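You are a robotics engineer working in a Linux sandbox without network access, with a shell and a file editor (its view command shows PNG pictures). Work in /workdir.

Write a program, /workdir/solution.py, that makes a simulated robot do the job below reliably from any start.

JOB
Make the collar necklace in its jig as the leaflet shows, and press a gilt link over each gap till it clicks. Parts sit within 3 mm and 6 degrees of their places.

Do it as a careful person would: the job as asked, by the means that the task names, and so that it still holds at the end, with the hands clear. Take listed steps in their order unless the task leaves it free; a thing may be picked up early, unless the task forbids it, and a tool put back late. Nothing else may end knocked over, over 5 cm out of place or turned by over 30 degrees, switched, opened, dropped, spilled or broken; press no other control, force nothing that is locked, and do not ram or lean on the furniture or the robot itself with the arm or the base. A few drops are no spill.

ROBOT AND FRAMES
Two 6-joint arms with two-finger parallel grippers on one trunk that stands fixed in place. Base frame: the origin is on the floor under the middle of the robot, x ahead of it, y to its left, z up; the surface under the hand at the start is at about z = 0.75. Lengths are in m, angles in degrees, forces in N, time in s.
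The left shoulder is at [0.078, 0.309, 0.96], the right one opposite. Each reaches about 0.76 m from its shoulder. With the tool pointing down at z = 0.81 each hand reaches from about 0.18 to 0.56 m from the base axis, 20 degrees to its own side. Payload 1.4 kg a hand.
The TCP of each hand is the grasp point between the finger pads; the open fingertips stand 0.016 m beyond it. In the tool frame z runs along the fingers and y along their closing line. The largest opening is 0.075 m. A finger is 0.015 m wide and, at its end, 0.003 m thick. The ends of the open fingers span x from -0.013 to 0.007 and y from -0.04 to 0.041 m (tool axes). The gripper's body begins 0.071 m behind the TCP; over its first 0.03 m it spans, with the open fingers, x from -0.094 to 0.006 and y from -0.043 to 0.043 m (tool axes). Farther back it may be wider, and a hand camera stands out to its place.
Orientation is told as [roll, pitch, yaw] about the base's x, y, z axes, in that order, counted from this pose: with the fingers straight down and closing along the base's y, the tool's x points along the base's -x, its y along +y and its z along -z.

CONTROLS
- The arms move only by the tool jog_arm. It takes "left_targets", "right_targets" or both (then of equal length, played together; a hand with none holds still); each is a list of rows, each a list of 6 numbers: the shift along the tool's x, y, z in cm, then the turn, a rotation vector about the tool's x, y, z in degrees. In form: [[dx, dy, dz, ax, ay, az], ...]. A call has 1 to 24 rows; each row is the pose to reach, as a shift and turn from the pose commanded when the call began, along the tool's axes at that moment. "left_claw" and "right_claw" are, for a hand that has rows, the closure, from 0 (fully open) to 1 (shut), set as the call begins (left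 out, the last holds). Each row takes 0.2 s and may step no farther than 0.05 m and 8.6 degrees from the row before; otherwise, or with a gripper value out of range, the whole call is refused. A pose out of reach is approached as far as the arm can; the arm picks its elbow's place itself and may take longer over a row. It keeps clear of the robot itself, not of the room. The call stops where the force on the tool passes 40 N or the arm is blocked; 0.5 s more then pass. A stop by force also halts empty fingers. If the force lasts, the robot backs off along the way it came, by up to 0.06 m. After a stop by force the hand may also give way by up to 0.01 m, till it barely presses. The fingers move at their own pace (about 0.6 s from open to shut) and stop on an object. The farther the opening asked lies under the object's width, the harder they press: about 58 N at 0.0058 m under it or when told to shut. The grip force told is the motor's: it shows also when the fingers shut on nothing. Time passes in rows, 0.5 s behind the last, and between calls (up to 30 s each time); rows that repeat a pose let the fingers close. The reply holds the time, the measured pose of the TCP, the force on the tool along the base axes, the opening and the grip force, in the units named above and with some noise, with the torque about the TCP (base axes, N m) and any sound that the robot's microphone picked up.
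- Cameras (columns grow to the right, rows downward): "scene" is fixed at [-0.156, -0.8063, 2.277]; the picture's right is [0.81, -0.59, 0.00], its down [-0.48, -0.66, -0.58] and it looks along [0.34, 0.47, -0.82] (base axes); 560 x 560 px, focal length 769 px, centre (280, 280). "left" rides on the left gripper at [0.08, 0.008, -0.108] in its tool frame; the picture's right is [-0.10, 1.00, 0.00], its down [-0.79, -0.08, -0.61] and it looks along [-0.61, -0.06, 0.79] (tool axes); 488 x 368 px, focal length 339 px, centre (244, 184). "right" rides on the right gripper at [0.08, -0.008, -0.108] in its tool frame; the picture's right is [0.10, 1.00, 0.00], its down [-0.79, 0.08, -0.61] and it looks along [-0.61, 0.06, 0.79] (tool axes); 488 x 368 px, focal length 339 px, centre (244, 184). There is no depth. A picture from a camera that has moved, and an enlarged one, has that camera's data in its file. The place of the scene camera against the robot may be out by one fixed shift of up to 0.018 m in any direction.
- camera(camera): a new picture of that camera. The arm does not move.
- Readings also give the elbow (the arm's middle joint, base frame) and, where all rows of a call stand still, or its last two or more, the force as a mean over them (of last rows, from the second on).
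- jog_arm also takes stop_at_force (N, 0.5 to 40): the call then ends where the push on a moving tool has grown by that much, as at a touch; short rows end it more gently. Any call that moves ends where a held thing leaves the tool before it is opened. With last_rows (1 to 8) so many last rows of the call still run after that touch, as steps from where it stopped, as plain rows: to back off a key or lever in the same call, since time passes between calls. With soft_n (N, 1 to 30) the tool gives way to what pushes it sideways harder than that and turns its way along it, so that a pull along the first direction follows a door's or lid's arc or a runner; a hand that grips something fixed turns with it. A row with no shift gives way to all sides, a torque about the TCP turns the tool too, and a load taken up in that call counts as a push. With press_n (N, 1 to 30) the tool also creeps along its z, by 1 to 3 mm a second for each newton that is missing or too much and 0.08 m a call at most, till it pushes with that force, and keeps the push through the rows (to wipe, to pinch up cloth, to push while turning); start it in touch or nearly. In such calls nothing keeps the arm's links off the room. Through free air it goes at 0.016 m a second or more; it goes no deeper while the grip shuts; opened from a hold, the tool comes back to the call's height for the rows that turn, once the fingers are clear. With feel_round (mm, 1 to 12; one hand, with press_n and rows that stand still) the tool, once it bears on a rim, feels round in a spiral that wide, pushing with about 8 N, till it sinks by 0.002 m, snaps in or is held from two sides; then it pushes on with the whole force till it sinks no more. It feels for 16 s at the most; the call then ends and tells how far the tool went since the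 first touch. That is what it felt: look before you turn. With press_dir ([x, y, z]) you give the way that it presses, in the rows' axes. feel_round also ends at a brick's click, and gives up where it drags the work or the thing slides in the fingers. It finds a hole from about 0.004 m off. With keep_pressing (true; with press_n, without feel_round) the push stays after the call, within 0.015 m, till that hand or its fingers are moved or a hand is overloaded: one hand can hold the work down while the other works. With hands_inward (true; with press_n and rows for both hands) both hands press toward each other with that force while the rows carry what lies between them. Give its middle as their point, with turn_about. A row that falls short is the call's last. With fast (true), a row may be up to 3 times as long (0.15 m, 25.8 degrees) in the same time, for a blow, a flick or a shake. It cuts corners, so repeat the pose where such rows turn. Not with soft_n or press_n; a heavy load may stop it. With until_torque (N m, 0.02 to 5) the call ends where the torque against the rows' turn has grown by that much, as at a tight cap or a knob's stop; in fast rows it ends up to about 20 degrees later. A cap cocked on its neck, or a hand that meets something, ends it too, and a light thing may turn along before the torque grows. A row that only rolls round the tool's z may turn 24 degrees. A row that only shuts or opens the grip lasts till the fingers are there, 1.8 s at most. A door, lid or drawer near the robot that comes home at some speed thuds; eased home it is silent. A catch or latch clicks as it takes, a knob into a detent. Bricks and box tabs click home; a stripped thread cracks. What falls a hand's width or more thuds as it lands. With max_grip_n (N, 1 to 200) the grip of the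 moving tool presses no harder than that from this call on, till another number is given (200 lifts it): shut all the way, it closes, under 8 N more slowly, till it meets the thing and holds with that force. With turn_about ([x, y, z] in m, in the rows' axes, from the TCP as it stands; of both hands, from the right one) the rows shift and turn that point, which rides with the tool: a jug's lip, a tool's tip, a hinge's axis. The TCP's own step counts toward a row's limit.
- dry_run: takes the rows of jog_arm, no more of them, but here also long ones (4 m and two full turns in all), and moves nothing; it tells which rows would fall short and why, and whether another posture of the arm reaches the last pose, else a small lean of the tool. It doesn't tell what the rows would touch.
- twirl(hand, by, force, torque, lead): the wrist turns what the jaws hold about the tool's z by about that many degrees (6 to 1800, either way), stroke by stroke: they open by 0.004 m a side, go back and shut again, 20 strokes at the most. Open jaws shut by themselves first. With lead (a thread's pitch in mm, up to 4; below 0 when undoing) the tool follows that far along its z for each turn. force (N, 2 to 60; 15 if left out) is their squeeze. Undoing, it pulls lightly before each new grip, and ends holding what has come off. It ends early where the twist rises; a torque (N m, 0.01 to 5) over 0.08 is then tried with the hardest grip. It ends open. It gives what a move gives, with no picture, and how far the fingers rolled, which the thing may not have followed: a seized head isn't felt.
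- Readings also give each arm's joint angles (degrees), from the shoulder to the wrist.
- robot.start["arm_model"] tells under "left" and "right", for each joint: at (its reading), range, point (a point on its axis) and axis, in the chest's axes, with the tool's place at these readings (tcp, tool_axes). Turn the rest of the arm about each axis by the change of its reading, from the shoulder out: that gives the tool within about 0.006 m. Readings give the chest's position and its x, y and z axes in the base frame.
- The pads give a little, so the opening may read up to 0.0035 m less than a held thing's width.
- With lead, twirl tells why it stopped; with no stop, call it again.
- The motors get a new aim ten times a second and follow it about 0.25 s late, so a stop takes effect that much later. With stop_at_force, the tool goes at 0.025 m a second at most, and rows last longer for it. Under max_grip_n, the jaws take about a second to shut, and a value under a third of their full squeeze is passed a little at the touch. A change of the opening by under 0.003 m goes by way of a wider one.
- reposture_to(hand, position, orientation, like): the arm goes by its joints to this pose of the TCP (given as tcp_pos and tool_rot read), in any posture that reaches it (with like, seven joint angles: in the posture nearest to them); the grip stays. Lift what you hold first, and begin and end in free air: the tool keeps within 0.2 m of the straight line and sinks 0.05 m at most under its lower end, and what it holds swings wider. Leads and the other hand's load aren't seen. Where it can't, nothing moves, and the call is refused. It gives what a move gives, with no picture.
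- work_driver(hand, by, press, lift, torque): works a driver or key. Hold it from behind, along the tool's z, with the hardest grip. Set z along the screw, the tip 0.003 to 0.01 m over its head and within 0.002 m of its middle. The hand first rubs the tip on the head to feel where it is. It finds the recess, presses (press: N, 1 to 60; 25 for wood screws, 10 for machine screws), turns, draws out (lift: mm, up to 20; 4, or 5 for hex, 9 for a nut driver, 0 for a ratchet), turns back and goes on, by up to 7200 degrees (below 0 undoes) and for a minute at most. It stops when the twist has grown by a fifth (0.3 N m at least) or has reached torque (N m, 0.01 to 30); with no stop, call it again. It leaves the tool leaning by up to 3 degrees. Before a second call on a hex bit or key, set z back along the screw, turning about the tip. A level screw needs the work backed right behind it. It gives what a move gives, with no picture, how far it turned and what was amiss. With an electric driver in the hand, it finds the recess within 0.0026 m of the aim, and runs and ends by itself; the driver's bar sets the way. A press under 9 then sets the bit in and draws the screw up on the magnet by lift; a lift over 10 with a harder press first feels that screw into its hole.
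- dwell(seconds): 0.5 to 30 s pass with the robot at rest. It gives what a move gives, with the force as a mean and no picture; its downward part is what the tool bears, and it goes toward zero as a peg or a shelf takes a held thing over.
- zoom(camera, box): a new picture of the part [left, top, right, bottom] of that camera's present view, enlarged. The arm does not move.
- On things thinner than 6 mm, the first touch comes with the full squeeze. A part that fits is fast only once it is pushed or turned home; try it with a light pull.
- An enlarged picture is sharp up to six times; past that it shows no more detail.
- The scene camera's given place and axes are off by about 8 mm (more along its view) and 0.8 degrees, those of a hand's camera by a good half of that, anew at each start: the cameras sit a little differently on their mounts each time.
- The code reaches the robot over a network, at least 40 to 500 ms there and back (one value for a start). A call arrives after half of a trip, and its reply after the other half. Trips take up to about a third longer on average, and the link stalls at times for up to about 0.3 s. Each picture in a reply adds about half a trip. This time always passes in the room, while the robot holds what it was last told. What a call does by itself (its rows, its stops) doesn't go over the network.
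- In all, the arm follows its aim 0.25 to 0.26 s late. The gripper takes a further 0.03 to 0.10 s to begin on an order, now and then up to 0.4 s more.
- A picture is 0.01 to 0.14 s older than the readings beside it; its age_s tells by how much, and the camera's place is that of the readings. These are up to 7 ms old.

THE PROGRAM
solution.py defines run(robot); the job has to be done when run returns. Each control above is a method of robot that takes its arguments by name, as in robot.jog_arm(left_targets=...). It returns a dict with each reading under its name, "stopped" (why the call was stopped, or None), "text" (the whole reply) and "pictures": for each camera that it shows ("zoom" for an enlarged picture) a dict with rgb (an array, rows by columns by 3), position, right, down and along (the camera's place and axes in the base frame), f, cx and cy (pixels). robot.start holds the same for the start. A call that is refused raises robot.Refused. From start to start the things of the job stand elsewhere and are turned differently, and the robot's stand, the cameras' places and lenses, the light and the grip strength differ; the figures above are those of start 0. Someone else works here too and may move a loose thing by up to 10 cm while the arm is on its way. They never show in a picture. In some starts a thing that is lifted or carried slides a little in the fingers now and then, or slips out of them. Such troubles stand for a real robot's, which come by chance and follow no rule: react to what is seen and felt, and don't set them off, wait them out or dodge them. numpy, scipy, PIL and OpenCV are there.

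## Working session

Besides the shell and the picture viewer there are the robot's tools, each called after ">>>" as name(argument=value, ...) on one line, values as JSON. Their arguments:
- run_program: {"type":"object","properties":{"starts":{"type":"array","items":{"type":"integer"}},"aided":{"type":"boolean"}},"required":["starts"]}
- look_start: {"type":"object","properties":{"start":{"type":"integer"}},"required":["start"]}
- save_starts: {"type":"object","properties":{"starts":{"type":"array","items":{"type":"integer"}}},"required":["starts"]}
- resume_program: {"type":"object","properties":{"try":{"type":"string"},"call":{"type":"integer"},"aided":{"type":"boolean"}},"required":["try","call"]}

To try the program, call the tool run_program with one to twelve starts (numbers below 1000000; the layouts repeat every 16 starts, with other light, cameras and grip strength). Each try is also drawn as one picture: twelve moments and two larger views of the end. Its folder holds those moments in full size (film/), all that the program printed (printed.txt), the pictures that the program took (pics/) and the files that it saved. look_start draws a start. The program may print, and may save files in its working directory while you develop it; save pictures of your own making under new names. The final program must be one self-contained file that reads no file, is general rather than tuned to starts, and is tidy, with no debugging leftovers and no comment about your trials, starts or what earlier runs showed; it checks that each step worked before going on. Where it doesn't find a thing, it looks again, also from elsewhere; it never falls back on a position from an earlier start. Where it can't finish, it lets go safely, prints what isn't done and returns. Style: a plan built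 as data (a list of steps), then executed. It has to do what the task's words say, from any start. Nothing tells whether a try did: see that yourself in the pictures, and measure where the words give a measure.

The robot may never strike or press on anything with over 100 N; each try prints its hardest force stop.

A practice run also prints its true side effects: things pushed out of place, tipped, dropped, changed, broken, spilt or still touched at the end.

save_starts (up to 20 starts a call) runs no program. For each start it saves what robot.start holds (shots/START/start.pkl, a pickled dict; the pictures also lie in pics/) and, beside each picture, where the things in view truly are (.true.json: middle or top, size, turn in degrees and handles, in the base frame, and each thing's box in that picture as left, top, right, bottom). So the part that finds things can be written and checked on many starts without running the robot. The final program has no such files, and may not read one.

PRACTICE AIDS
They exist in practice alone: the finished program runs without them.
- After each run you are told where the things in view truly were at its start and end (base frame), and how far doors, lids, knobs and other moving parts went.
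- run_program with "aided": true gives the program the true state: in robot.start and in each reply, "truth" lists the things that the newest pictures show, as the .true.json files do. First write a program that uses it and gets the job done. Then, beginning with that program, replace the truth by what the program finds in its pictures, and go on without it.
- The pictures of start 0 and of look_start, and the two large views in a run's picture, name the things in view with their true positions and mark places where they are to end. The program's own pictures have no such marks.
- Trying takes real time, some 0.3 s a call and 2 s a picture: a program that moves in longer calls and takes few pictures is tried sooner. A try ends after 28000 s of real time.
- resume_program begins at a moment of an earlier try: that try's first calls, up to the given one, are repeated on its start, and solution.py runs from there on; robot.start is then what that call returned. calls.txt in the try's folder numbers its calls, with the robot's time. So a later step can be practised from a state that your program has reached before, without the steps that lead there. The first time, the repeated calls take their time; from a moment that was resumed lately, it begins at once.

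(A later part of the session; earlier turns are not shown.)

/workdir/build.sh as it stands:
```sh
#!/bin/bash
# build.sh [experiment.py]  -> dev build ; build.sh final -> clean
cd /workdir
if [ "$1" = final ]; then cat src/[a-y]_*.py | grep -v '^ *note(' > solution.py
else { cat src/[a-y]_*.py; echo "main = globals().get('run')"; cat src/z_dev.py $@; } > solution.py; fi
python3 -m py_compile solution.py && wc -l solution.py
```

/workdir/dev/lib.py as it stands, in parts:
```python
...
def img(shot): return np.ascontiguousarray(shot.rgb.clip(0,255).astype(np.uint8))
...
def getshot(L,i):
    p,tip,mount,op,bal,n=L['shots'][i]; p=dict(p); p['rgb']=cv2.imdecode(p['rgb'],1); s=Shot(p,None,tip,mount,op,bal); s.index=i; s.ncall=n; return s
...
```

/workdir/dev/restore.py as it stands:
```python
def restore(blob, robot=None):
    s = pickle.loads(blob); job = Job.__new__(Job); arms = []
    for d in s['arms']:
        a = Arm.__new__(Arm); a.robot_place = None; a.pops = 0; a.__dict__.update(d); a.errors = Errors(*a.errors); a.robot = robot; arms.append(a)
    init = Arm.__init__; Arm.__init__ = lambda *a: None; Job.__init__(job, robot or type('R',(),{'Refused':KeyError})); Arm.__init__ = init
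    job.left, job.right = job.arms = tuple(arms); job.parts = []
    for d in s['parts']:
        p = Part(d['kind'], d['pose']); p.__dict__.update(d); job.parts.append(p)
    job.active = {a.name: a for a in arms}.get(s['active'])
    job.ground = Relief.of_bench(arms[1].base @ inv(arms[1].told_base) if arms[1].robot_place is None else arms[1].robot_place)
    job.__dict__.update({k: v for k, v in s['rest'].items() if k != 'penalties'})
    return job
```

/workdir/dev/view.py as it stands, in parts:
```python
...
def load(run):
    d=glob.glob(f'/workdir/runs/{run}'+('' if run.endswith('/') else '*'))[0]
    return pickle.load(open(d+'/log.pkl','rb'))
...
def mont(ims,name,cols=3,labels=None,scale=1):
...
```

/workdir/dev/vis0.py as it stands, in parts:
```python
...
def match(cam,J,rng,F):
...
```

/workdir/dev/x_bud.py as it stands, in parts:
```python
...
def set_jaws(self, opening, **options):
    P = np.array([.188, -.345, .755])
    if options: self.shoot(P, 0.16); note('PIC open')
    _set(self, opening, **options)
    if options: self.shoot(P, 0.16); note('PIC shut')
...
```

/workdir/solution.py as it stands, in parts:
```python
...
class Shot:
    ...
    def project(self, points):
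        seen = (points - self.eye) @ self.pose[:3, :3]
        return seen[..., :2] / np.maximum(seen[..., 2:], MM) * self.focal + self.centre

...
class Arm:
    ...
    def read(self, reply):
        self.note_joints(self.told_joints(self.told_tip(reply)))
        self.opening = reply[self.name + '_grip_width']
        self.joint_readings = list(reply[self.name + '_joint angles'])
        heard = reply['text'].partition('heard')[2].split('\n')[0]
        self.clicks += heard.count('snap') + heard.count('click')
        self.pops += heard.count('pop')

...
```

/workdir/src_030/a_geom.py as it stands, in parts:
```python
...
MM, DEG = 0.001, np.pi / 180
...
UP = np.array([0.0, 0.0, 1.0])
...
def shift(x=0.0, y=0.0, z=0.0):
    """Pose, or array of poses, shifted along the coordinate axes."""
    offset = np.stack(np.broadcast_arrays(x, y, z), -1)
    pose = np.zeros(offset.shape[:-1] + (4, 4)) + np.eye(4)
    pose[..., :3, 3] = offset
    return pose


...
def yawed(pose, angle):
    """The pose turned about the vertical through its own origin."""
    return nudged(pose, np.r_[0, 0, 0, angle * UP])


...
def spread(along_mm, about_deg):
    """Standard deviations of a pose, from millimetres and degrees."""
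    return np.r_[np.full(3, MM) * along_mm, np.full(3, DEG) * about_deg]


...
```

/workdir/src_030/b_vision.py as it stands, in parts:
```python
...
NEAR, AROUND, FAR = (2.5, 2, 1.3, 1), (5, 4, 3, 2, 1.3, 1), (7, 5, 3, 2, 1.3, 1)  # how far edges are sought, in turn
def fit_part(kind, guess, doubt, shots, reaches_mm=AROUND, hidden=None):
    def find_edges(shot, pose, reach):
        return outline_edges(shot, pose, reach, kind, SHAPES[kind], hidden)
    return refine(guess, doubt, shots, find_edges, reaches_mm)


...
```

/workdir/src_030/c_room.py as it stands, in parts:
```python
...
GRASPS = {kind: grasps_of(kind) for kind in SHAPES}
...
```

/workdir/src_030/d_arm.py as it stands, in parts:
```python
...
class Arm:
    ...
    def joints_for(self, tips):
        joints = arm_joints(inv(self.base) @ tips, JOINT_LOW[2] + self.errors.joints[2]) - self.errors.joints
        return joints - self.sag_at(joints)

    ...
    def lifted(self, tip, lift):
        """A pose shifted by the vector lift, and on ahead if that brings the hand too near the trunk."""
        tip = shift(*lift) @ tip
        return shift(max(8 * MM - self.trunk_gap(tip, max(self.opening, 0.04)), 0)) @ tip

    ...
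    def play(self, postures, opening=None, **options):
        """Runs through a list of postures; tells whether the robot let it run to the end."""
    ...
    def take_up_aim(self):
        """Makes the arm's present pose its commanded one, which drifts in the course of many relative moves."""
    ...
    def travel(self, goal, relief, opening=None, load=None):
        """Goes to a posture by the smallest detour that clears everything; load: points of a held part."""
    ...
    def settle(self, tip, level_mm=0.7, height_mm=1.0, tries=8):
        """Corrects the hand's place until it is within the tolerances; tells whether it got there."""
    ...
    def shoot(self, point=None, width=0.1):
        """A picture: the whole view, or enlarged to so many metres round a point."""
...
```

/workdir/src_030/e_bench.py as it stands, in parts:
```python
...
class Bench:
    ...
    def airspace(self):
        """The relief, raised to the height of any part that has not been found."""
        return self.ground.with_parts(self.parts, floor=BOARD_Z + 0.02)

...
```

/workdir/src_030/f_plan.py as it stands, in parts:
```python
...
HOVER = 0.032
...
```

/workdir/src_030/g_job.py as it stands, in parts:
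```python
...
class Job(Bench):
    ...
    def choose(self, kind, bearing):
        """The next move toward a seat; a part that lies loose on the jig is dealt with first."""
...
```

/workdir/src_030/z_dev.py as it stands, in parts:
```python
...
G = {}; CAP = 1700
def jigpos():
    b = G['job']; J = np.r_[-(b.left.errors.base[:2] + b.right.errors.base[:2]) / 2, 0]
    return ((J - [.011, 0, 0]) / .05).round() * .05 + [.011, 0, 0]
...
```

>>> run_program(starts=[327,343,359,375,391,407,423,439])

```text
start 327: the program ran to its end; ended at 204 s after 101 calls; force stops 0; side effects: bud was pushed out of place; picture: runs/035_start327/film.png
truly, at the start (base frame, m): centre plaque middle [0.356, -0.286, 0.763], turned -98.0 degrees; painted plaque middle [0.441, 0.221, 0.763], turned -9.0 degrees; painted plaque middle [0.597, 0.14, 0.763], turned 90.0 degrees; painted plaque middle [0.362, 0.306, 0.763], turned -105.0 degrees; painted plaque middle [0.488, 0.135, 0.763], turned -38.0 degrees; painted plaque middle [0.436, 0.336, 0.761], turned 32.0 degrees; painted plaque middle [0.52, 0.324, 0.762], turned 175.0 degrees; painted plaque middle [0.393, 0.14, 0.763], turned 90.0 degrees; painted plaque middle [0.573, 0.271, 0.763], turned 1.0 degrees; gilt link middle [0.699, -0.396, 0.761], turned 139.0 degrees; gilt link middle [0.611, -0.208, 0.768], turned -123.0 degrees; gilt link middle [0.676, -0.286, 0.756], turned -74.0 degrees; gilt link middle [0.348, -0.192, 0.766], turned -22.0 degrees; gilt link middle [0.438, -0.301, 0.766], turned 45.0 degrees; gilt link middle [0.509, -0.434, 0.758], turned 164.0 degrees; gilt link middle [0.387, -0.398, 0.766], turned -134.0 degrees
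truly, at the end (base frame, m): centre plaque middle [0.356, -0.286, 0.763], turned -98.0 degrees; painted plaque middle [0.441, 0.221, 0.763], turned -9.0 degrees; painted plaque middle [0.597, 0.14, 0.763], turned 90.0 degrees; painted plaque middle [0.362, 0.306, 0.763], turned -105.0 degrees; painted plaque middle [0.488, 0.135, 0.763], turned -38.0 degrees; painted plaque middle [0.436, 0.336, 0.761], turned 32.0 degrees; painted plaque middle [0.52, 0.324, 0.762], turned 175.0 degrees; painted plaque middle [0.393, 0.14, 0.763], turned 90.0 degrees; painted plaque middle [0.573, 0.271, 0.763], turned 1.0 degrees; gilt link middle [0.376, -0.16, 0.766], turned 129.0 degrees; gilt link middle [0.611, -0.208, 0.768], turned -123.0 degrees; gilt link middle [0.676, -0.286, 0.756], turned -74.0 degrees; gilt link middle [0.348, -0.192, 0.766], turned -22.0 degrees; gilt link middle [0.438, -0.301, 0.766], turned 45.0 degrees; gilt link middle [0.509, -0.434, 0.758], turned 164.0 degrees; gilt link middle [0.387, -0.398, 0.766], turned -134.0 degrees

start 343: the program ran to its end; ended at 216 s after 100 calls; force stops 0; side effects: none; picture: runs/035_start343/film.png
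truly, at the start (base frame, m): centre plaque middle [0.356, -0.286, 0.763], turned -98.0 degrees; painted plaque middle [0.441, 0.221, 0.763], turned -9.0 degrees; painted plaque middle [0.597, 0.14, 0.763], turned 90.0 degrees; painted plaque middle [0.362, 0.306, 0.763], turned -105.0 degrees; painted plaque middle [0.488, 0.135, 0.763], turned -38.0 degrees; painted plaque middle [0.436, 0.336, 0.761], turned 32.0 degrees; painted plaque middle [0.52, 0.324, 0.762], turned 175.0 degrees; painted plaque middle [0.393, 0.14, 0.763], turned 90.0 degrees; painted plaque middle [0.573, 0.271, 0.763], turned 1.0 degrees; gilt link middle [0.699, -0.396, 0.761], turned 139.0 degrees; gilt link middle [0.611, -0.208, 0.768], turned -123.0 degrees; gilt link middle [0.676, -0.286, 0.756], turned -74.0 degrees; gilt link middle [0.348, -0.192, 0.766], turned -22.0 degrees; gilt link middle [0.438, -0.301, 0.766], turned 45.0 degrees; gilt link middle [0.509, -0.434, 0.758], turned 164.0 degrees; gilt link middle [0.387, -0.398, 0.766], turned -134.0 degrees
truly, at the end (base frame, m): centre plaque middle [0.356, -0.286, 0.763], turned -98.0 degrees; painted plaque middle [0.441, 0.221, 0.763], turned -9.0 degrees; painted plaque middle [0.597, 0.14, 0.763], turned 90.0 degrees; painted plaque middle [0.362, 0.306, 0.763], turned -105.0 degrees; painted plaque middle [0.488, 0.135, 0.763], turned -38.0 degrees; painted plaque middle [0.436, 0.336, 0.761], turned 32.0 degrees; painted plaque middle [0.52, 0.324, 0.762], turned 175.0 degrees; painted plaque middle [0.393, 0.14, 0.763], turned 90.0 degrees; painted plaque middle [0.573, 0.271, 0.763], turned 1.0 degrees; gilt link middle [0.376, -0.16, 0.766], turned 130.0 degrees; gilt link middle [0.611, -0.208, 0.768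], turned -123.0 degrees; gilt link middle [0.676, -0.286, 0.756], turned -74.0 degrees; gilt link middle [0.348, -0.192, 0.766], turned -22.0 degrees; gilt link middle [0.438, -0.301, 0.766], turned 45.0 degrees; gilt link middle [0.509, -0.434, 0.758], turned 164.0 degrees; gilt link middle [0.387, -0.398, 0.766], turned -134.0 degrees

start 359: the program ran to its end; ended at 220 s after 99 calls; force stops 0; side effects: none; picture: runs/035_start359/film.png
truly, at the start (base frame, m): centre plaque middle [0.356, -0.286, 0.763], turned -98.0 degrees; painted plaque middle [0.441, 0.221, 0.763], turned -9.0 degrees; painted plaque middle [0.597, 0.14, 0.763], turned 90.0 degrees; painted plaque middle [0.362, 0.306, 0.763], turned -105.0 degrees; painted plaque middle [0.488, 0.135, 0.763], turned -38.0 degrees; painted plaque middle [0.436, 0.336, 0.761], turned 32.0 degrees; painted plaque middle [0.52, 0.324, 0.762], turned 175.0 degrees; painted plaque middle [0.393, 0.14, 0.763], turned 90.0 degrees; painted plaque middle [0.573, 0.271, 0.763], turned 1.0 degrees; gilt link middle [0.699, -0.396, 0.761], turned 139.0 degrees; gilt link middle [0.611, -0.208, 0.768], turned -123.0 degrees; gilt link middle [0.676, -0.286, 0.756], turned -74.0 degrees; gilt link middle [0.348, -0.192, 0.766], turned -22.0 degrees; gilt link middle [0.438, -0.301, 0.766], turned 45.0 degrees; gilt link middle [0.509, -0.434, 0.758], turned 164.0 degrees; gilt link middle [0.387, -0.398, 0.766], turned -134.0 degrees
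truly, at the end (base frame, m): centre plaque middle [0.356, -0.286, 0.763], turned -98.0 degrees; painted plaque middle [0.441, 0.221, 0.763], turned -9.0 degrees; painted plaque middle [0.597, 0.14, 0.763], turned 90.0 degrees; painted plaque middle [0.362, 0.306, 0.763], turned -105.0 degrees; painted plaque middle [0.488, 0.135, 0.763], turned -38.0 degrees; painted plaque middle [0.436, 0.336, 0.761], turned 32.0 degrees; painted plaque middle [0.52, 0.324, 0.762], turned 175.0 degrees; painted plaque middle [0.393, 0.14, 0.763], turned 90.0 degrees; painted plaque middle [0.573, 0.271, 0.763], turned 1.0 degrees; gilt link middle [0.376, -0.161, 0.766], turned 130.0 degrees; gilt link middle [0.611, -0.208, 0.768], turned -123.0 degrees; gilt link middle [0.676, -0.286, 0.756], turned -74.0 degrees; gilt link middle [0.438, -0.301, 0.766], turned 45.0 degrees; gilt link middle [0.509, -0.434, 0.758], turned 164.0 degrees; gilt link middle [0.387, -0.398, 0.766], turned -134.0 degrees; gilt link middle [0.52, -0.361, 0.764], turned -91.0 degrees

start 375: the program ran to its end; ended at 205 s after 105 calls; force stops 0; side effects: none; picture: runs/035_start375/film.png
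truly, at the start (base frame, m): centre plaque middle [0.356, -0.286, 0.763], turned -98.0 degrees; painted plaque middle [0.441, 0.221, 0.763], turned -9.0 degrees; painted plaque middle [0.597, 0.14, 0.763], turned 90.0 degrees; painted plaque middle [0.362, 0.306, 0.763], turned -105.0 degrees; painted plaque middle [0.488, 0.135, 0.763], turned -38.0 degrees; painted plaque middle [0.436, 0.336, 0.761], turned 32.0 degrees; painted plaque middle [0.52, 0.324, 0.762], turned 175.0 degrees; painted plaque middle [0.393, 0.14, 0.763], turned 90.0 degrees; gilt link middle [0.699, -0.396, 0.761], turned 139.0 degrees; gilt link middle [0.611, -0.208, 0.768], turned -123.0 degrees; gilt link middle [0.676, -0.286, 0.756], turned -74.0 degrees; gilt link middle [0.348, -0.192, 0.766], turned -22.0 degrees; gilt link middle [0.438, -0.301, 0.766], turned 45.0 degrees; gilt link middle [0.509, -0.434, 0.758], turned 164.0 degrees; gilt link middle [0.387, -0.398, 0.766], turned -134.0 degrees; gilt link middle [0.52, -0.361, 0.764], turned -91.0 degrees
truly, at the end (base frame, m): centre plaque middle [0.356, -0.286, 0.763], turned -98.0 degrees; painted plaque middle [0.597, 0.14, 0.763], turned 90.0 degrees; painted plaque middle [0.362, 0.306, 0.763], turned -105.0 degrees; painted plaque middle [0.488, 0.135, 0.763], turned -38.0 degrees; painted plaque middle [0.393, 0.14, 0.763], turned 90.0 degrees; gilt link middle [0.377, -0.162, 0.766], turned 130.0 degrees; gilt link middle [0.611, -0.208, 0.768], turned -123.0 degrees; gilt link middle [0.676, -0.286, 0.756], turned -74.0 degrees; gilt link middle [0.348, -0.192, 0.766], turned -22.0 degrees; gilt link middle [0.438, -0.301, 0.766], turned 45.0 degrees; gilt link middle [0.509, -0.434, 0.758], turned 164.0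 degrees; gilt link middle [0.387, -0.398, 0.766], turned -134.0 degrees; gilt link middle [0.52, -0.361, 0.764], turned -91.0 degrees; gilt link middle [0.445, -0.406, 0.766], turned -142.0 degrees; painted t-shirt middle [0.453, 0.489, 0.782], its own corners (two of the hem, then the upper outer ends) [[0.374, 0.485, 0.751], [0.446, 0.493, 0.751], [0.502, 0.391, 0.751], [0.398, 0.566, 0.751]], the middle of its top edge [0.537, 0.467, 0.755], 20% lying open; polishing cloth middle [0.471, -0.705, 0.768], its own corners [[0.403, -0.63, 0.755], [0.384, -0.713, 0.756], [0.552, -0.727, 0.751], [0.512, -0.607, 0.751]], 24% lying open

start 391: the program ran to its end; ended at 221 s after 105 calls; force stops 0; side effects: none; picture: runs/035_start391/film.png
truly, at the start (base frame, m): centre plaque middle [0.356, -0.286, 0.763], turned -98.0 degrees; painted plaque middle [0.441, 0.221, 0.763], turned -9.0 degrees; painted plaque middle [0.597, 0.14, 0.763], turned 90.0 degrees; painted plaque middle [0.362, 0.306, 0.763], turned -105.0 degrees; painted plaque middle [0.488, 0.135, 0.763], turned -38.0 degrees; painted plaque middle [0.436, 0.336, 0.761], turned 32.0 degrees; painted plaque middle [0.52, 0.324, 0.762], turned 175.0 degrees; painted plaque middle [0.393, 0.14, 0.763], turned 90.0 degrees; gilt link middle [0.699, -0.396, 0.761], turned 139.0 degrees; gilt link middle [0.676, -0.286, 0.756], turned -74.0 degrees; gilt link middle [0.348, -0.192, 0.766], turned -22.0 degrees; gilt link middle [0.438, -0.301, 0.766], turned 45.0 degrees; gilt link middle [0.509, -0.434, 0.758], turned 164.0 degrees; gilt link middle [0.387, -0.398, 0.766], turned -134.0 degrees; gilt link middle [0.52, -0.361, 0.764], turned -91.0 degrees; gilt link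 middle [0.445, -0.406, 0.766], turned -142.0 degrees
truly, at the end (base frame, m): centre plaque middle [0.356, -0.286, 0.763], turned -98.0 degrees; painted plaque middle [0.441, 0.221, 0.763], turned -9.0 degrees; painted plaque middle [0.362, 0.306, 0.763], turned -105.0 degrees; painted plaque middle [0.393, 0.14, 0.763], turned 90.0 degrees; painted plaque middle [0.573, 0.271, 0.763], turned 1.0 degrees; gilt link middle [0.375, -0.16, 0.766], turned 130.0 degrees; gilt link middle [0.611, -0.208, 0.768], turned -123.0 degrees; gilt link middle [0.676, -0.286, 0.756], turned -74.0 degrees; gilt link middle [0.348, -0.192, 0.766], turned -22.0 degrees; gilt link middle [0.438, -0.301, 0.766], turned 45.0 degrees; gilt link middle [0.509, -0.434, 0.758], turned 164.0 degrees; gilt link middle [0.387, -0.398, 0.766], turned -134.0 degrees; gilt link middle [0.52, -0.361, 0.764], turned -91.0 degrees; gilt link middle [0.445, -0.406, 0.766], turned -142.0 degrees; painted t-shirt middle [0.453, 0.489, 0.782], its own corners (two of the hem, then the upper outer ends) [[0.374, 0.485, 0.751], [0.446, 0.493, 0.751], [0.502, 0.391, 0.751], [0.398, 0.566, 0.751]], the middle of its top edge [0.537, 0.467, 0.755], 20% lying open; polishing cloth middle [0.471, -0.705, 0.768], its own corners [[0.403, -0.63, 0.755], [0.384, -0.713, 0.756], [0.552, -0.727, 0.751], [0.512, -0.607, 0.751]], 24% lying open

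start 407: the program ran to its end; ended at 211 s after 107 calls; force stops 0; side effects: none; picture: runs/035_start407/film.png
truly, at the start (base frame, m): centre plaque middle [0.356, -0.286, 0.763], turned -98.0 degrees; painted plaque middle [0.441, 0.221, 0.763], turned -9.0 degrees; painted plaque middle [0.597, 0.14, 0.763], turned 90.0 degrees; painted plaque middle [0.362, 0.306, 0.763], turned -105.0 degrees; painted plaque middle [0.488, 0.135, 0.763], turned -38.0 degrees; painted plaque middle [0.436, 0.336, 0.761], turned 32.0 degrees; painted plaque middle [0.52, 0.324, 0.762], turned 175.0 degrees; painted plaque middle [0.393, 0.14, 0.763], turned 90.0 degrees; painted plaque middle [0.573, 0.271, 0.763], turned 1.0 degrees; gilt link middle [0.699, -0.396, 0.761], turned 139.0 degrees; gilt link middle [0.611, -0.208, 0.768], turned -123.0 degrees; gilt link middle [0.676, -0.286, 0.756], turned -74.0 degrees; gilt link middle [0.348, -0.192, 0.766], turned -22.0 degrees; gilt link middle [0.438, -0.301, 0.766], turned 45.0 degrees; gilt link middle [0.509, -0.434, 0.758], turned 164.0 degrees; gilt link middle [0.387, -0.398, 0.766], turned -134.0 degrees
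truly, at the end (base frame, m): centre plaque middle [0.356, -0.286, 0.763], turned -98.0 degrees; painted plaque middle [0.441, 0.221, 0.763], turned -9.0 degrees; painted plaque middle [0.597, 0.14, 0.763], turned 90.0 degrees; painted plaque middle [0.362, 0.306, 0.763], turned -105.0 degrees; painted plaque middle [0.488, 0.135, 0.763], turned -38.0 degrees; painted plaque middle [0.436, 0.336, 0.761], turned 32.0 degrees; painted plaque middle [0.52, 0.324, 0.762], turned 175.0 degrees; painted plaque middle [0.393, 0.14, 0.763], turned 90.0 degrees; painted plaque middle [0.573, 0.271, 0.763], turned 1.0 degrees; gilt link middle [0.376, -0.159, 0.766], turned 130.0 degrees; gilt link middle [0.611, -0.208, 0.768], turned -123.0 degrees; gilt link middle [0.676, -0.286, 0.756], turned -74.0 degrees; gilt link middle [0.348, -0.192, 0.766], turned -22.0 degrees; gilt link middle [0.438, -0.301, 0.766], turned 45.0 degrees; gilt link middle [0.509, -0.434, 0.758], turned 164.0 degrees; gilt link middle [0.387, -0.398, 0.766], turned -134.0 degrees

start 423: the program ran to its end; ended at 216 s after 100 calls; force stops 0; side effects: bud was pushed out of place; picture: runs/035_start423/film.png
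truly, at the start (base frame, m): centre plaque middle [0.356, -0.286, 0.763], turned -98.0 degrees; painted plaque middle [0.441, 0.221, 0.763], turned -9.0 degrees; painted plaque middle [0.597, 0.14, 0.763], turned 90.0 degrees; painted plaque middle [0.362, 0.306, 0.763], turned -105.0 degrees; painted plaque middle [0.488, 0.135, 0.763], turned -38.0 degrees; painted plaque middle [0.436, 0.336, 0.761], turned 32.0 degrees; painted plaque middle [0.52, 0.324, 0.762], turned 175.0 degrees; painted plaque middle [0.393, 0.14, 0.763], turned 90.0 degrees; painted plaque middle [0.573, 0.271, 0.763], turned 1.0 degrees; gilt link middle [0.699, -0.396, 0.761], turned 139.0 degrees; gilt link middle [0.676, -0.286, 0.756], turned -74.0 degrees; gilt link middle [0.438, -0.301, 0.766], turned 45.0 degrees; gilt link middle [0.509, -0.434, 0.758], turned 164.0 degrees; gilt link middle [0.387, -0.398, 0.766], turned -134.0 degrees; gilt link middle [0.52, -0.361, 0.764], turned -91.0 degrees; gilt link middle [0.445, -0.406, 0.766], turned -142.0 degrees
truly, at the end (base frame, m): centre plaque middle [0.356, -0.286, 0.763], turned -98.0 degrees; painted plaque middle [0.441, 0.221, 0.763], turned -9.0 degrees; painted plaque middle [0.597, 0.14, 0.763], turned 90.0 degrees; painted plaque middle [0.488, 0.135, 0.763], turned -38.0 degrees; painted plaque middle [0.436, 0.336, 0.761], turned 32.0 degrees; painted plaque middle [0.52, 0.324, 0.762], turned 175.0 degrees; painted plaque middle [0.393, 0.14, 0.763], turned 90.0 degrees; painted plaque middle [0.573, 0.271, 0.763], turned 1.0 degrees; gilt link middle [0.377, -0.162, 0.766], turned 129.0 degrees; gilt link middle [0.611, -0.208, 0.768], turned -123.0 degrees; gilt link middle [0.676, -0.286, 0.756],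 turned -74.0 degrees; gilt link middle [0.348, -0.192, 0.766], turned -22.0 degrees; gilt link middle [0.438, -0.301, 0.766], turned 45.0 degrees; gilt link middle [0.509, -0.434, 0.758], turned 164.0 degrees; gilt link middle [0.387, -0.398, 0.766], turned -134.0 degrees; gilt link middle [0.52, -0.361, 0.764], turned -91.0 degrees

start 439: the program ran to its end; ended at 224 s after 101 calls; force stops 0; side effects: none; picture: runs/035_start439/film.png
truly, at the start (base frame, m): centre plaque middle [0.356, -0.286, 0.763], turned -98.0 degrees; painted plaque middle [0.441, 0.221, 0.763], turned -9.0 degrees; painted plaque middle [0.597, 0.14, 0.763], turned 90.0 degrees; painted plaque middle [0.362, 0.306, 0.763], turned -105.0 degrees; painted plaque middle [0.488, 0.135, 0.763], turned -38.0 degrees; painted plaque middle [0.436, 0.336, 0.761], turned 32.0 degrees; painted plaque middle [0.52, 0.324, 0.762], turned 175.0 degrees; painted plaque middle [0.393, 0.14, 0.763], turned 90.0 degrees; painted plaque middle [0.573, 0.271, 0.763], turned 1.0 degrees; gilt link middle [0.699, -0.396, 0.761], turned 139.0 degrees; gilt link middle [0.611, -0.208, 0.768], turned -123.0 degrees; gilt link middle [0.676, -0.286, 0.756], turned -74.0 degrees; gilt link middle [0.348, -0.192, 0.766], turned -22.0 degrees; gilt link middle [0.438, -0.301, 0.766], turned 45.0 degrees; gilt link middle [0.509, -0.434, 0.758], turned 164.0 degrees; gilt link middle [0.387, -0.398, 0.766], turned -134.0 degrees
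truly, at the end (base frame, m): centre plaque middle [0.356, -0.286, 0.763], turned -98.0 degrees; painted plaque middle [0.441, 0.221, 0.763], turned -9.0 degrees; painted plaque middle [0.597, 0.14, 0.763], turned 90.0 degrees; painted plaque middle [0.362, 0.306, 0.763], turned -105.0 degrees; painted plaque middle [0.488, 0.135, 0.763], turned -38.0 degrees; painted plaque middle [0.436, 0.336, 0.761], turned 32.0 degrees; painted plaque middle [0.52, 0.324, 0.762], turned 176.0 degrees; painted plaque middle [0.393, 0.14, 0.763], turned 90.0 degrees; painted plaque middle [0.573, 0.271, 0.763], turned 1.0 degrees; gilt link middle [0.376, -0.158, 0.766], turned 130.0 degrees; gilt link middle [0.611, -0.208, 0.768], turned -123.0 degrees; gilt link middle [0.676, -0.286, 0.756], turned -74.0 degrees; gilt link middle [0.348, -0.192, 0.766], turned -22.0 degrees; gilt link middle [0.438, -0.301, 0.766], turned 45.0 degrees; gilt link middle [0.509, -0.434, 0.758], turned 164.0 degrees; gilt link middle [0.387, -0.398, 0.766], turned -134.0 degrees
```

```bash
cd /workdir; cp solution_030.py solution.py; for d in runs/035_*; do echo $d; grep -h "MOVE\|at grasp\|gripped" $d/notes.txt | cut -c1-130; done; cd dev; cat > t95.py <<'E'
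exec(open('/workdir/dev/lib.py').read())
import re
ims=[];lab=[]
g=np.arange(.05,-.05,-.0005); W=np.array([.175,-.36,.7525])+np.dstack([*np.meshgrid(g,g,indexing='ij'),np.zeros((len(g),)*2)])
for d in sorted(glob.glob('../runs/'+sys.argv[1]+'_*')):
    L=load(d.split('/')[-1]+'/')
    for n in L['notes']:
        m=re.match(r'\[\d+/(\d+)\] (?:PIC (\w+)|(hover))',n)
        if m:
            i=int(m[1])-1-(m[2] in ('before','after')); s=getshot(L,i)
            u=np.float32(s.project(W)); ims.append(cv2.remap(img(s),u[...,0],u[...,1],1)); lab.append(d[-3:]+' '+(m[2] or m[3]))
mont(ims,'a',6,lab,1)
E
python3 t95.py 035
```

```text
runs/035_start327
[72/32] MOVE link -40 from [ 188. -345. 759.] up -0.98 cost 26.2 right g876 w12+14 p-40>-50 via [-135. -110. 762.] up -1.00
[78/33] at grasp [-0.4 -0.1 0.7 0.1 0.2 0. ]
[81/35] gripped 11.2 [-1.3 0.2 -1.5 0.1 0.2 0.2]
runs/035_start343
[73/32] MOVE link -40 from [ 188. -346. 759.] up -0.99 cost 26.2 right g876 w12+14 p-40>-50 via [-135. -110. 762.] up -1.00
[78/33] at grasp [-0.8 1. 0.7 0. -0.1 0.2]
[81/35] gripped 10.9 [-0.8 0.7 -0.8 0. 0. 0.2]
runs/035_start359
[71/32] MOVE link -40 from [ 189. -345. 758.] up -0.98 cost 26.2 right g876 w12+14 p-40>-50 via [-135. -110. 762.] up -1.00
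[77/33] at grasp [ 0.7 0.5 -0.8 0.2 -0.1 0.1]
[80/35] gripped 10.9 [ 2.1 0.4 0.2 0.1 -0.4 0. ]
runs/035_start375
[71/32] MOVE link -40 from [ 189. -345. 759.] up -0.98 cost 26.2 right g876 w12+14 p-40>-50 via [-135. -110. 762.] up -1.00
[83/33] at grasp [ 0.9 0.4 0. -0. -0.2 0.1]
[86/35] gripped 11.2 [ 2. -0.1 1.5 -0.1 -0.4 0. ]
runs/035_start391
[72/32] MOVE link -40 from [ 189. -346. 759.] up -0.99 cost 26.2 right g876 w12+14 p-40>-50 via [-135. -110. 762.] up -1.00
[82/33] at grasp [ 0.1 0. 0.1 -0.1 -0. -0. ]
[85/35] gripped 11.1 [0.9 1.3 2.7 0. 0. 0. ]
runs/035_start407
[72/32] MOVE link -40 from [ 188. -346. 760.] up -0.98 cost 26.2 right g876 w12+14 p-40>-50 via [-135. -110. 762.] up -1.00
[84/33] at grasp [ 0. 0. 0.3 0. -0. 0. ]
[87/35] gripped 10.9 [ 1.5 -0.2 3.2 -0. -0.2 0.1]
runs/035_start423
[72/32] MOVE link -40 from [ 190. -346. 758.] up -0.99 cost 26.2 right g876 w12+14 p-40>-50 via [-135. -110. 762.] up -1.00
[77/33] at grasp [-0.1 0. 0.8 0.1 -0. -0. ]
[80/35] gripped 11.2 [ 0.7 0.8 1. 0.2 -0.1 0.1]
runs/035_start439
[72/32] MOVE link -40 from [ 190. -346. 758.] up -0.99 cost 26.2 right g876 w12+14 p-40>-50 via [-135. -110. 762.] up -1.00
[79/33] at grasp [ 0.3 0. -0.6 -0. -0.1 -0.1]
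[82/35] gripped 10.8 [ 1.3 0.4 1.2 0. -0.3 0. ]
```

View /workdir/pics/a.png

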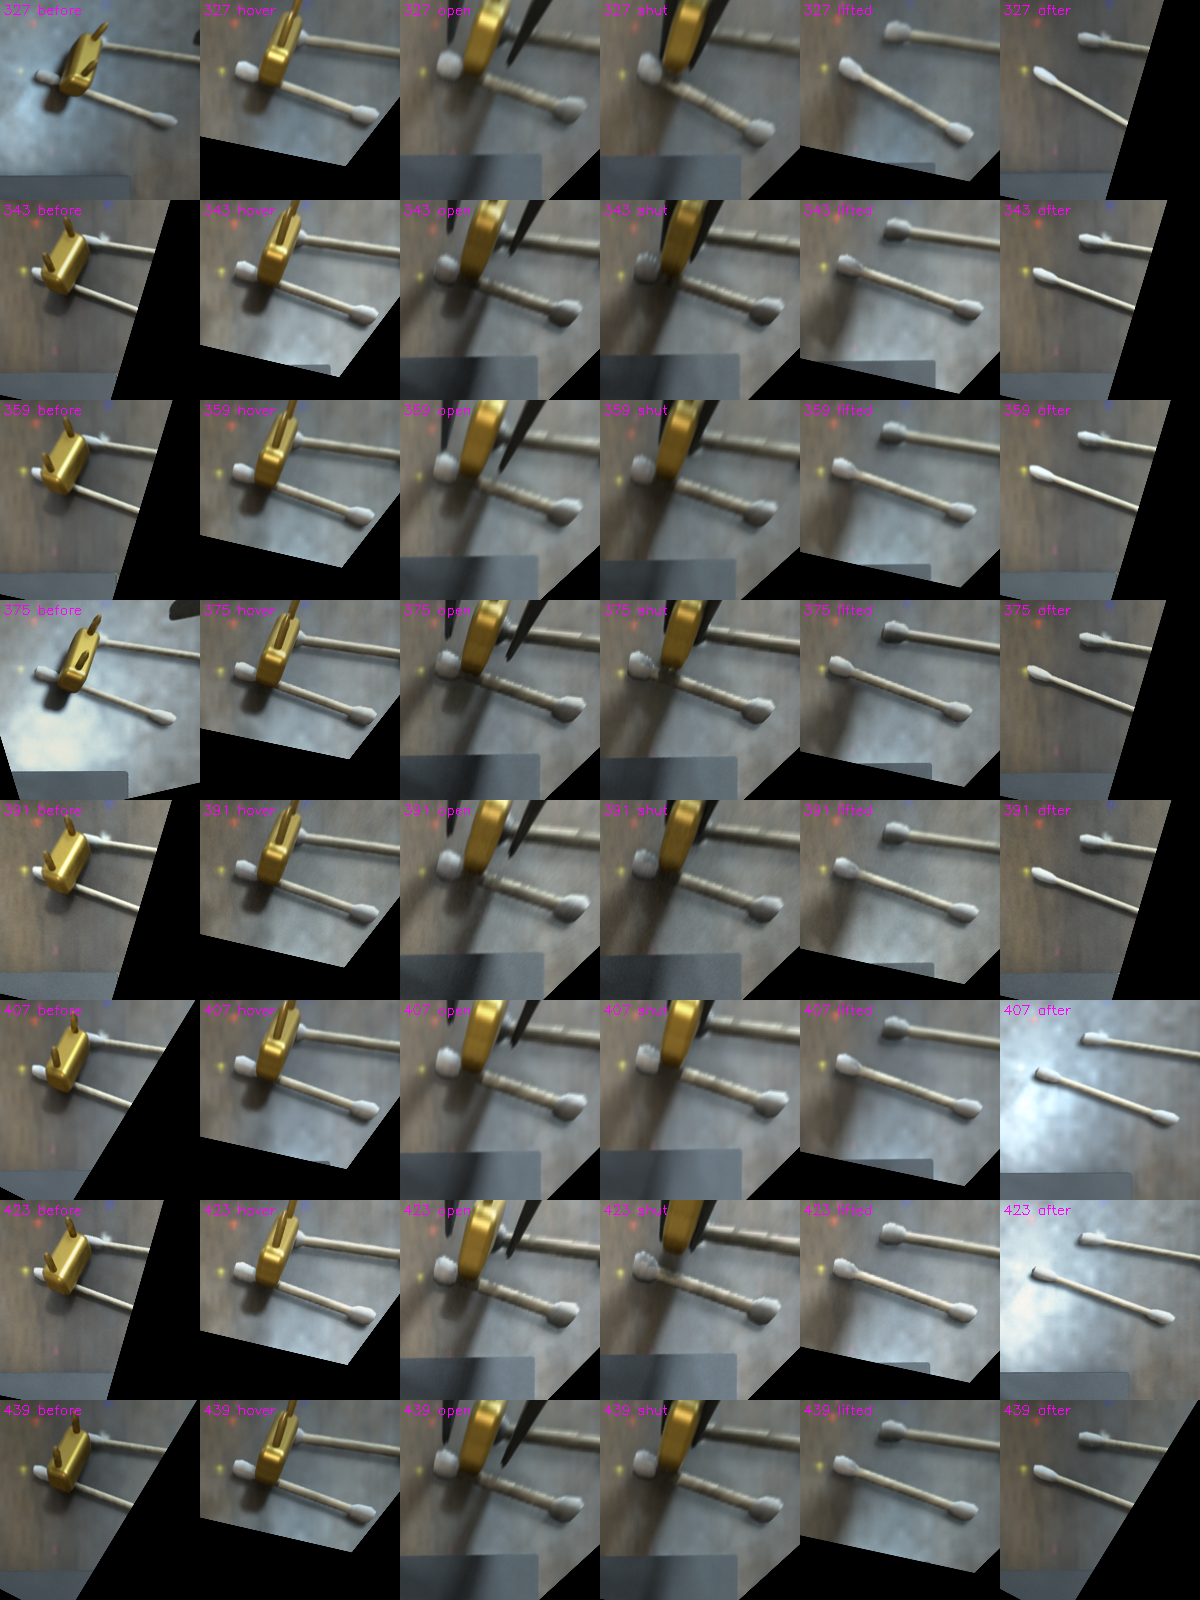

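```bash
cd /workdir; cat > solution.py <<'E'
import numpy as np
def run(robot):
    def go(w, n=1, **k):
        r = robot.jog_arm(right_targets=[[0]*6]*n, right_claw=1-w/75, **k)
        return [*np.array(r['right_tcp_pos'])*1000, r['right_grip_width']*1000, r['clock']]
    for force, a, b, n in ((25,26,0,1),(25,20,8,1),(200,26,0,1),(200,20,9,1),(200,16,10,1),(200,20,9,3)):
        P=np.array([go(a,n,max_grip_n=force)]+[go(w,n) for w in (b,a)*10]); D=np.diff(P,axis=0)
        print(force,a,b,n,'shut',np.sqrt((D[::2]**2).mean(0)).round(1),'open',np.sqrt((D[1::2]**2).mean(0)).round(1))
E
```

```text
(no output)
```

>>> resume_program(try="028_start55", call=648)

```text
start 55: the program ran to its end; ended at 1680 s after 126 calls; force stops 0; side effects: none; picture: runs/036_start55/film.png
truly, at the start (base frame, m): centre plaque middle [0.356, -0.286, 0.763], turned -98.0 degrees; painted plaque middle [0.441, 0.221, 0.763], turned -9.0 degrees; painted plaque middle [0.597, 0.14, 0.763], turned 90.0 degrees; painted plaque middle [0.362, 0.306, 0.763], turned -105.0 degrees; painted plaque middle [0.488, 0.135, 0.763], turned -38.0 degrees; painted plaque middle [0.436, 0.336, 0.761], turned 32.0 degrees; painted plaque middle [0.52, 0.324, 0.762], turned 175.0 degrees; painted plaque middle [0.393, 0.14, 0.763], turned 90.0 degrees; painted plaque middle [0.573, 0.271, 0.763], turned 1.0 degrees; gilt link middle [0.699, -0.396, 0.761], turned 139.0 degrees; gilt link middle [0.611, -0.208, 0.768], turned -123.0 degrees; gilt link middle [0.676, -0.286, 0.756], turned -74.0 degrees; gilt link middle [0.348, -0.192, 0.766], turned -22.0 degrees; gilt link middle [0.438, -0.301, 0.766], turned 45.0 degrees; gilt link middle [0.509, -0.434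, 0.758], turned 164.0 degrees; gilt link middle [0.387, -0.398, 0.766], turned -134.0 degrees
truly, at the end (base frame, m): centre plaque middle [0.421, -0.05, 0.775], turned 90.0 degrees; painted plaque middle [0.451, 0.001, 0.775], turned 50.0 degrees; painted plaque middle [0.497, -0.128, 0.775], turned 170.0 degrees; painted plaque middle [0.55, -0.119, 0.775], turned -150.0 degrees; painted plaque middle [0.585, -0.024, 0.775], turned -70.0 degrees; painted plaque middle [0.585, -0.078, 0.775], turned -110.0 degrees; painted plaque middle [0.551, 0.018, 0.775], turned -31.0 degrees; painted plaque middle [0.498, 0.028, 0.775], turned 9.0 degrees; painted plaque middle [0.451, -0.101, 0.775], turned 130.0 degrees; gilt link middle [0.699, -0.396, 0.761], turned 139.0 degrees; gilt link middle [0.587, -0.051, 0.783], turned -71.0 degrees; gilt link middle [0.676, -0.286, 0.756], turned -74.0 degrees; gilt link middle [0.44, -0.024, 0.783], turned -90.0 degrees; gilt link middle [0.438, -0.301, 0.766], turned 45.0 degrees; gilt link middle [0.569, -0.002, 0.783], turned 150.0 degrees; gilt link middle [0.473, 0.016, 0.783], turned 49.0 degrees
25 26 0 1 shut [ 1.   0.7  3.2 26.   2.1] open [ 0.9  0.6  2.3 26.   1.4]
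25 20 8 1 shut [ 0.7  0.8  2.2 11.5  1.7] open [ 0.9  0.9  2.9 11.3  1.4]
200 26 0 1 shut [ 0.1  0.4  0.  26.   1.3] open [ 0.   0.4  0.  26.   1.4]
200 20 9 1 shut [ 0.   0.2  0.  12.1  1.4] open [ 0.   0.2  0.  12.1  1.3]
200 16 10 1 shut [0.  0.2 0.1 6.  1.3] open [0.  0.2 0.  6.  1.3]
200 20 9 3 shut [ 0.   0.2  0.  12.1  1.7] open [ 0.   0.1  0.  12.1  1.8]
```

```bash
cd /workdir; cat > solution.py <<'E'
import numpy as np
def run(robot):
    def go(rows, w=None, **k):
        if w is not None: k['right_claw']=1-w/75
        r = robot.jog_arm(right_targets=[[s*.0707,0,s*.0707,0,0,0] for s in rows], **k)
        return [*np.array(r['right_tcp_pos'])*1000, r['right_grip_width']*1000, r['clock']]
    def stat(t,P):
        P=np.array(P); D=np.diff(P,axis=0); print(t,'step',np.sqrt((D**2).mean(0)).round(1),'scatter',P[::2,:4].std(0).round(1),P[1::2,:4].std(0).round(1), P[-2:,3].round(1))
    for force in (200,25,200):
        go([0],26,max_grip_n=force)
        stat(f'{force} jaws',[go([0],w) for w in (9,26)*4])
        stat(f'{force} jaws 1e-9',[go([1e-9],w) for w in (9,26)*3])
        stat(f'{force} jaws+1mm',[go([s]*3,w) for w,s in ((9,1),(26,-1))*4])
        stat(f'{force} 10mm',[go([s/2,s,s]) for s in (-10,10)*6])
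E
```

```text
(no output)
```

>>> resume_program(try="028_start55", call=648)

```text
start 55: the program ran to its end; ended at 1655 s after 105 calls; force stops 0; side effects: none; picture: runs/037_start55/film.png
truly, at the start (base frame, m): centre plaque middle [0.356, -0.286, 0.763], turned -98.0 degrees; painted plaque middle [0.441, 0.221, 0.763], turned -9.0 degrees; painted plaque middle [0.597, 0.14, 0.763], turned 90.0 degrees; painted plaque middle [0.362, 0.306, 0.763], turned -105.0 degrees; painted plaque middle [0.488, 0.135, 0.763], turned -38.0 degrees; painted plaque middle [0.436, 0.336, 0.761], turned 32.0 degrees; painted plaque middle [0.52, 0.324, 0.762], turned 175.0 degrees; painted plaque middle [0.393, 0.14, 0.763], turned 90.0 degrees; painted plaque middle [0.573, 0.271, 0.763], turned 1.0 degrees; gilt link middle [0.699, -0.396, 0.761], turned 139.0 degrees; gilt link middle [0.611, -0.208, 0.768], turned -123.0 degrees; gilt link middle [0.676, -0.286, 0.756], turned -74.0 degrees; gilt link middle [0.348, -0.192, 0.766], turned -22.0 degrees; gilt link middle [0.438, -0.301, 0.766], turned 45.0 degrees; gilt link middle [0.509, -0.434, 0.758], turned 164.0 degrees; gilt link middle [0.387, -0.398, 0.766], turned -134.0 degrees
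truly, at the end (base frame, m): centre plaque middle [0.421, -0.05, 0.775], turned 90.0 degrees; painted plaque middle [0.451, 0.001, 0.775], turned 50.0 degrees; painted plaque middle [0.497, -0.128, 0.775], turned 170.0 degrees; painted plaque middle [0.55, -0.119, 0.775], turned -150.0 degrees; painted plaque middle [0.585, -0.024, 0.775], turned -70.0 degrees; painted plaque middle [0.585, -0.078, 0.775], turned -110.0 degrees; painted plaque middle [0.551, 0.018, 0.775], turned -31.0 degrees; painted plaque middle [0.498, 0.028, 0.775], turned 9.0 degrees; painted plaque middle [0.451, -0.101, 0.775], turned 130.0 degrees; gilt link middle [0.699, -0.396, 0.761], turned 139.0 degrees; gilt link middle [0.587, -0.051, 0.783], turned -71.0 degrees; gilt link middle [0.676, -0.286, 0.756], turned -74.0 degrees; gilt link middle [0.44, -0.024, 0.783], turned -90.0 degrees; gilt link middle [0.438, -0.301, 0.766], turned 45.0 degrees; gilt link middle [0.569, -0.002, 0.783], turned 150.0 degrees; gilt link middle [0.473, 0.016, 0.783], turned 49.0 degrees
200 jaws step [ 1.1  0.8  3.7 16.2  1.4] scatter [0.8 0.5 2.2 0.2] [0.6 0.4 2.  0.3] [ 9.4 26.4]
200 jaws 1e-9 step [ 0.4  0.3  2.4 17.3  1.4] scatter [0.6 0.1 2.  0.4] [0.2 0.2 1.  0.3] [ 8.3 26.4]
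200 jaws+1mm step [ 0.5  0.2  2.3 16.8  1.8] scatter [0.4 0.1 1.8 0.4] [0.3 0.3 1.1 0.3] [ 9.5 25.5]
200 10mm step [1.1 1.  8.1 0.  1.6] scatter [0.6 0.2 1.9 0. ] [1.  0.9 1.9 0. ] [25.5 25.5]
25 jaws step [ 0.8  0.2  3.7 16.3  1.6] scatter [0.7 0.2 2.4 0.3] [0.2 0.1 1.  0. ] [10.  26.2]
25 jaws 1e-9 step [ 0.7  0.5  2.7 16.2  1.6] scatter [0.5 0.2 1.9 0. ] [0.5 0.2 1.4 0. ] [10.  26.2]
25 jaws+1mm step [ 0.4  0.3  2.1 16.2  1.9] scatter [0.1 0.1 0.6 0. ] [0.3 0.2 1.4 0.1] [10. 26.]
25 10mm step [1.7 0.5 5.4 0.  1.6] scatter [1.1 0.3 2.6 0. ] [1.  0.6 1.7 0. ] [26. 26.]
200 jaws step [ 1.1  0.3  3.  17.8  1.4] scatter [0.8 0.2 1.7 0.2] [0.4 0.1 1.8 0.3] [ 8.7 25.7]
200 jaws 1e-9 step [ 0.   0.1  0.1 16.8  1.4] scatter [0.  0.1 0.1 0.3] [0.  0.  0.  0.3] [ 9.5 25.7]
200 jaws+1mm step [ 0.1  0.3  0.7 17.7  1.8] scatter [0.2 0.1 0.8 0.4] [0.2 0.2 1.1 0.2] [ 8.8 25.8]
200 10mm step [1.5 0.8 8.8 0.  1.6] scatter [1.3 0.5 3.5 0. ] [1.1 0.7 2.2 0. ] [25.8 25.8]
```

```bash
cd /workdir; python3 - <<'E'
import pickle,base64,zlib
L=pickle.load(open('runs/028_start55/log.pkl','rb'))
print([t for t in L['calls'][648][2]['truth']][:2]); print('truth' in L['calls'][650][2])
blob=[b for n,s,b in L['states'] if n==646][0]
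open('dev/state55.py','w').write('import base64,zlib\nBLOB=zlib.decompress(base64.b64decode(%r))\n'%base64.b64encode(zlib.compress(blob)))
E
cat > dev/x_grip.py <<'E'
def main(robot):
    job = restore(BLOB, robot); G['job'] = job
    move = job.choose('link', -40); arm, part = move.arm, move.part
    grasp, width, _ = (c[move.grasp] for c in GRASPS['link'])
    arm.take_up_aim(); arm.travel(arm.joints_for(arm.lifted(part.pose @ grasp, HOVER * UP)), job.airspace(), width + move.spare)
    def see():
        f = fit_part('link', part.pose, spread((3, 3, 1), (1, 1, 3)), [arm.shoot(part.place, 0.1)], NEAR); return f
    def true():
        t = min(robot.truth, key=lambda t: norm(t['centre'] - jigpos() - part.place)); return np.r_[np.array(t['centre']) / MM, t['tilt'], t['yaw']]
    part.pose = see().pose; T0 = true(); P0 = part.pose
    ways = dict(old=lambda: arm.set_jaws(0.0, max_grip_n=25), still=lambda: arm.play([arm.aim], 0.0, max_grip_n=25), slow=lambda: arm.play([arm.aim], 0.0, max_grip_n=6))
    R = {k: [] for k in ways}
    for i in range(10):
        for k, w in ways.items():
            tip = part.pose @ grasp
            arm.settle(shift(z=.012) @ tip, 2, 3, tries=2); arm.settle(tip, 1.3, .8)
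            a = true(); h = arm.tip; w(); h = (arm.tip - h)[:3, 3] / MM; o = arm.opening; arm.shoot(part.place, .1); b = true()
            R[k].append([h[0], h[2], *(b - a), o / MM])
            arm.play([arm.aim], width + move.spare); arm.shoot(part.place, .1); c = true() - T0
            part.pose = yawed(shift(*c[:3] * MM) @ P0, c[4] * DEG)
    for k in R: print(k, '\n', np.array(R[k]).T)
E
./build.sh dev/restore.py dev/state55.py dev/x_grip.py
```

```text
[{'name': 'centre plaque', 'centre': [0.421, -0.05, 0.775], 'size': [0.06, 0.057, 0.011], 'yaw': 90.0, 'tilt': 0, 'foot_top_z': [0.77, 0.781]}, {'name': 'painted plaque', 'centre': [0.451, 0.001, 0.775], 'size': [0.06, 0.034, 0.011], 'yaw': 50.0, 'tilt': 0, 'foot_top_z': [0.77, 0.781]}]
True
1957 solution.py
```

>>> resume_program(try="028_start55", call=646, aided=true)

```text
start 55: the program ran to its end; ended at 1829 s after 257 calls; force stops 0; side effects: bud was pushed out of place; picture: runs/038_start55/film.png
truly, at the start (base frame, m): centre plaque middle [0.356, -0.286, 0.763], turned -98.0 degrees; painted plaque middle [0.441, 0.221, 0.763], turned -9.0 degrees; painted plaque middle [0.597, 0.14, 0.763], turned 90.0 degrees; painted plaque middle [0.362, 0.306, 0.763], turned -105.0 degrees; painted plaque middle [0.488, 0.135, 0.763], turned -38.0 degrees; painted plaque middle [0.436, 0.336, 0.761], turned 32.0 degrees; painted plaque middle [0.52, 0.324, 0.762], turned 175.0 degrees; painted plaque middle [0.393, 0.14, 0.763], turned 90.0 degrees; painted plaque middle [0.573, 0.271, 0.763], turned 1.0 degrees; gilt link middle [0.699, -0.396, 0.761], turned 139.0 degrees; gilt link middle [0.611, -0.208, 0.768], turned -123.0 degrees; gilt link middle [0.676, -0.286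, 0.756], turned -74.0 degrees; gilt link middle [0.348, -0.192, 0.766], turned -22.0 degrees; gilt link middle [0.438, -0.301, 0.766], turned 45.0 degrees; gilt link middle [0.509, -0.434, 0.758], turned 164.0 degrees; gilt link middle [0.387, -0.398, 0.766], turned -134.0 degrees
truly, at the end (base frame, m): centre plaque middle [0.421, -0.05, 0.775], turned 90.0 degrees; painted plaque middle [0.451, 0.001, 0.775], turned 50.0 degrees; painted plaque middle [0.497, -0.128, 0.775], turned 170.0 degrees; painted plaque middle [0.55, -0.119, 0.775], turned -150.0 degrees; painted plaque middle [0.585, -0.024, 0.775], turned -70.0 degrees; painted plaque middle [0.585, -0.078, 0.775], turned -110.0 degrees; painted plaque middle [0.551, 0.018, 0.775], turned -31.0 degrees; painted plaque middle [0.498, 0.028, 0.775], turned 9.0 degrees; painted plaque middle [0.451, -0.101, 0.775], turned 130.0 degrees; gilt link middle [0.704, -0.41, 0.758], turned 132.0 degrees; gilt link middle [0.587, -0.051, 0.783], turned -71.0 degrees; gilt link middle [0.676, -0.286, 0.756], turned -74.0 degrees; gilt link middle [0.44, -0.024, 0.783], turned -90.0 degrees; gilt link middle [0.438, -0.301, 0.766], turned 45.0 degrees; gilt link middle [0.569, -0.002, 0.783], turned 150.0 degrees; gilt link middle [0.473, 0.016, 0.783], turned 49.0 degrees
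old 
 [[-0.8  1.2  1.3  1.6  1.4  0.9 -0.7  0.9  0.1  0.4]
 [-1.7  2.8  1.9  3.4 -0.2  2.8 -0.7  2.4  0.1  1.4]
 [ 0.   0.   2.   0.   0.   1.   1.   0.  -2.   0. ]
 [ 0.   1.  -1.   0.   0.  -1.  -1.   0.   0.  -1. ]
 [ 3.   0.  -1.   2.   0.   0.   5.   0.   1.   3. ]
 [ 1.   0.   1.  -1.   0.   0.   1.   0.   0.  -1. ]
 [ 0.   0.   0.  -1.   0.   1.   0.   0.   0.   0. ]
 [11.2 10.9 11.1 11.1 10.9 11.1 11.2 10.9 11.1 11.1]]
still 
 [[-1.  -0.4 -0.3 -0.2 -0.4  0.6  1.3  0.2  3.  -2. ]
 [ 1.9 -2.7 -4.1 -1.5 -3.8 -2.3 -0.1  2.8  8.5 -3.4]
 [ 0.   0.   0.   0.   0.   0.   1.   0.   2.  -1. ]
 [ 1.   1.   0.   0.   0.   0.  -1.  -2.  -2.   1. ]
 [ 2.   2.   0.   0.   0.   0.   1.   5.   7.   1. ]
 [ 0.   1.   0.   0.   0.   0.  -1.   0.   0.   0. ]
 [ 0.   0.   0.   0.   0.   0.   0.   0.   0.   0. ]
 [10.9 11.1 11.2 11.1 11.2 11.1 11.1 11.1 11.1 11.1]]
slow 
 [[ 0.5  2.8  0.1 -1.4 -0.6 -0.9  1.4 -1.2  0.9  1.2]
 [-2.1  8.1 -0.  -2.6 -2.3 -3.7 -1.9 -5.5  3.8 -1. ]
 [ 0.   3.   0.   1.   0.  -1.   0.   0.   1.   0. ]
 [ 0.   1.   0.  -1.  -2.   0.   0.   0.  -1.  -1. ]
 [ 0.   4.   1.   1.   0.   1.   1.  -4.   3.   1. ]
 [ 0.   1.   0.   0.   0.   0.   0.   0.   0.  -1. ]
 [ 0.  -1.   0.   0.  -1.   0.   0.   0.   0.   0. ]
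 [11.2 11.1 11.1 11.6 11.6 11.7 11.6 11.2 11.2 11.1]]
```

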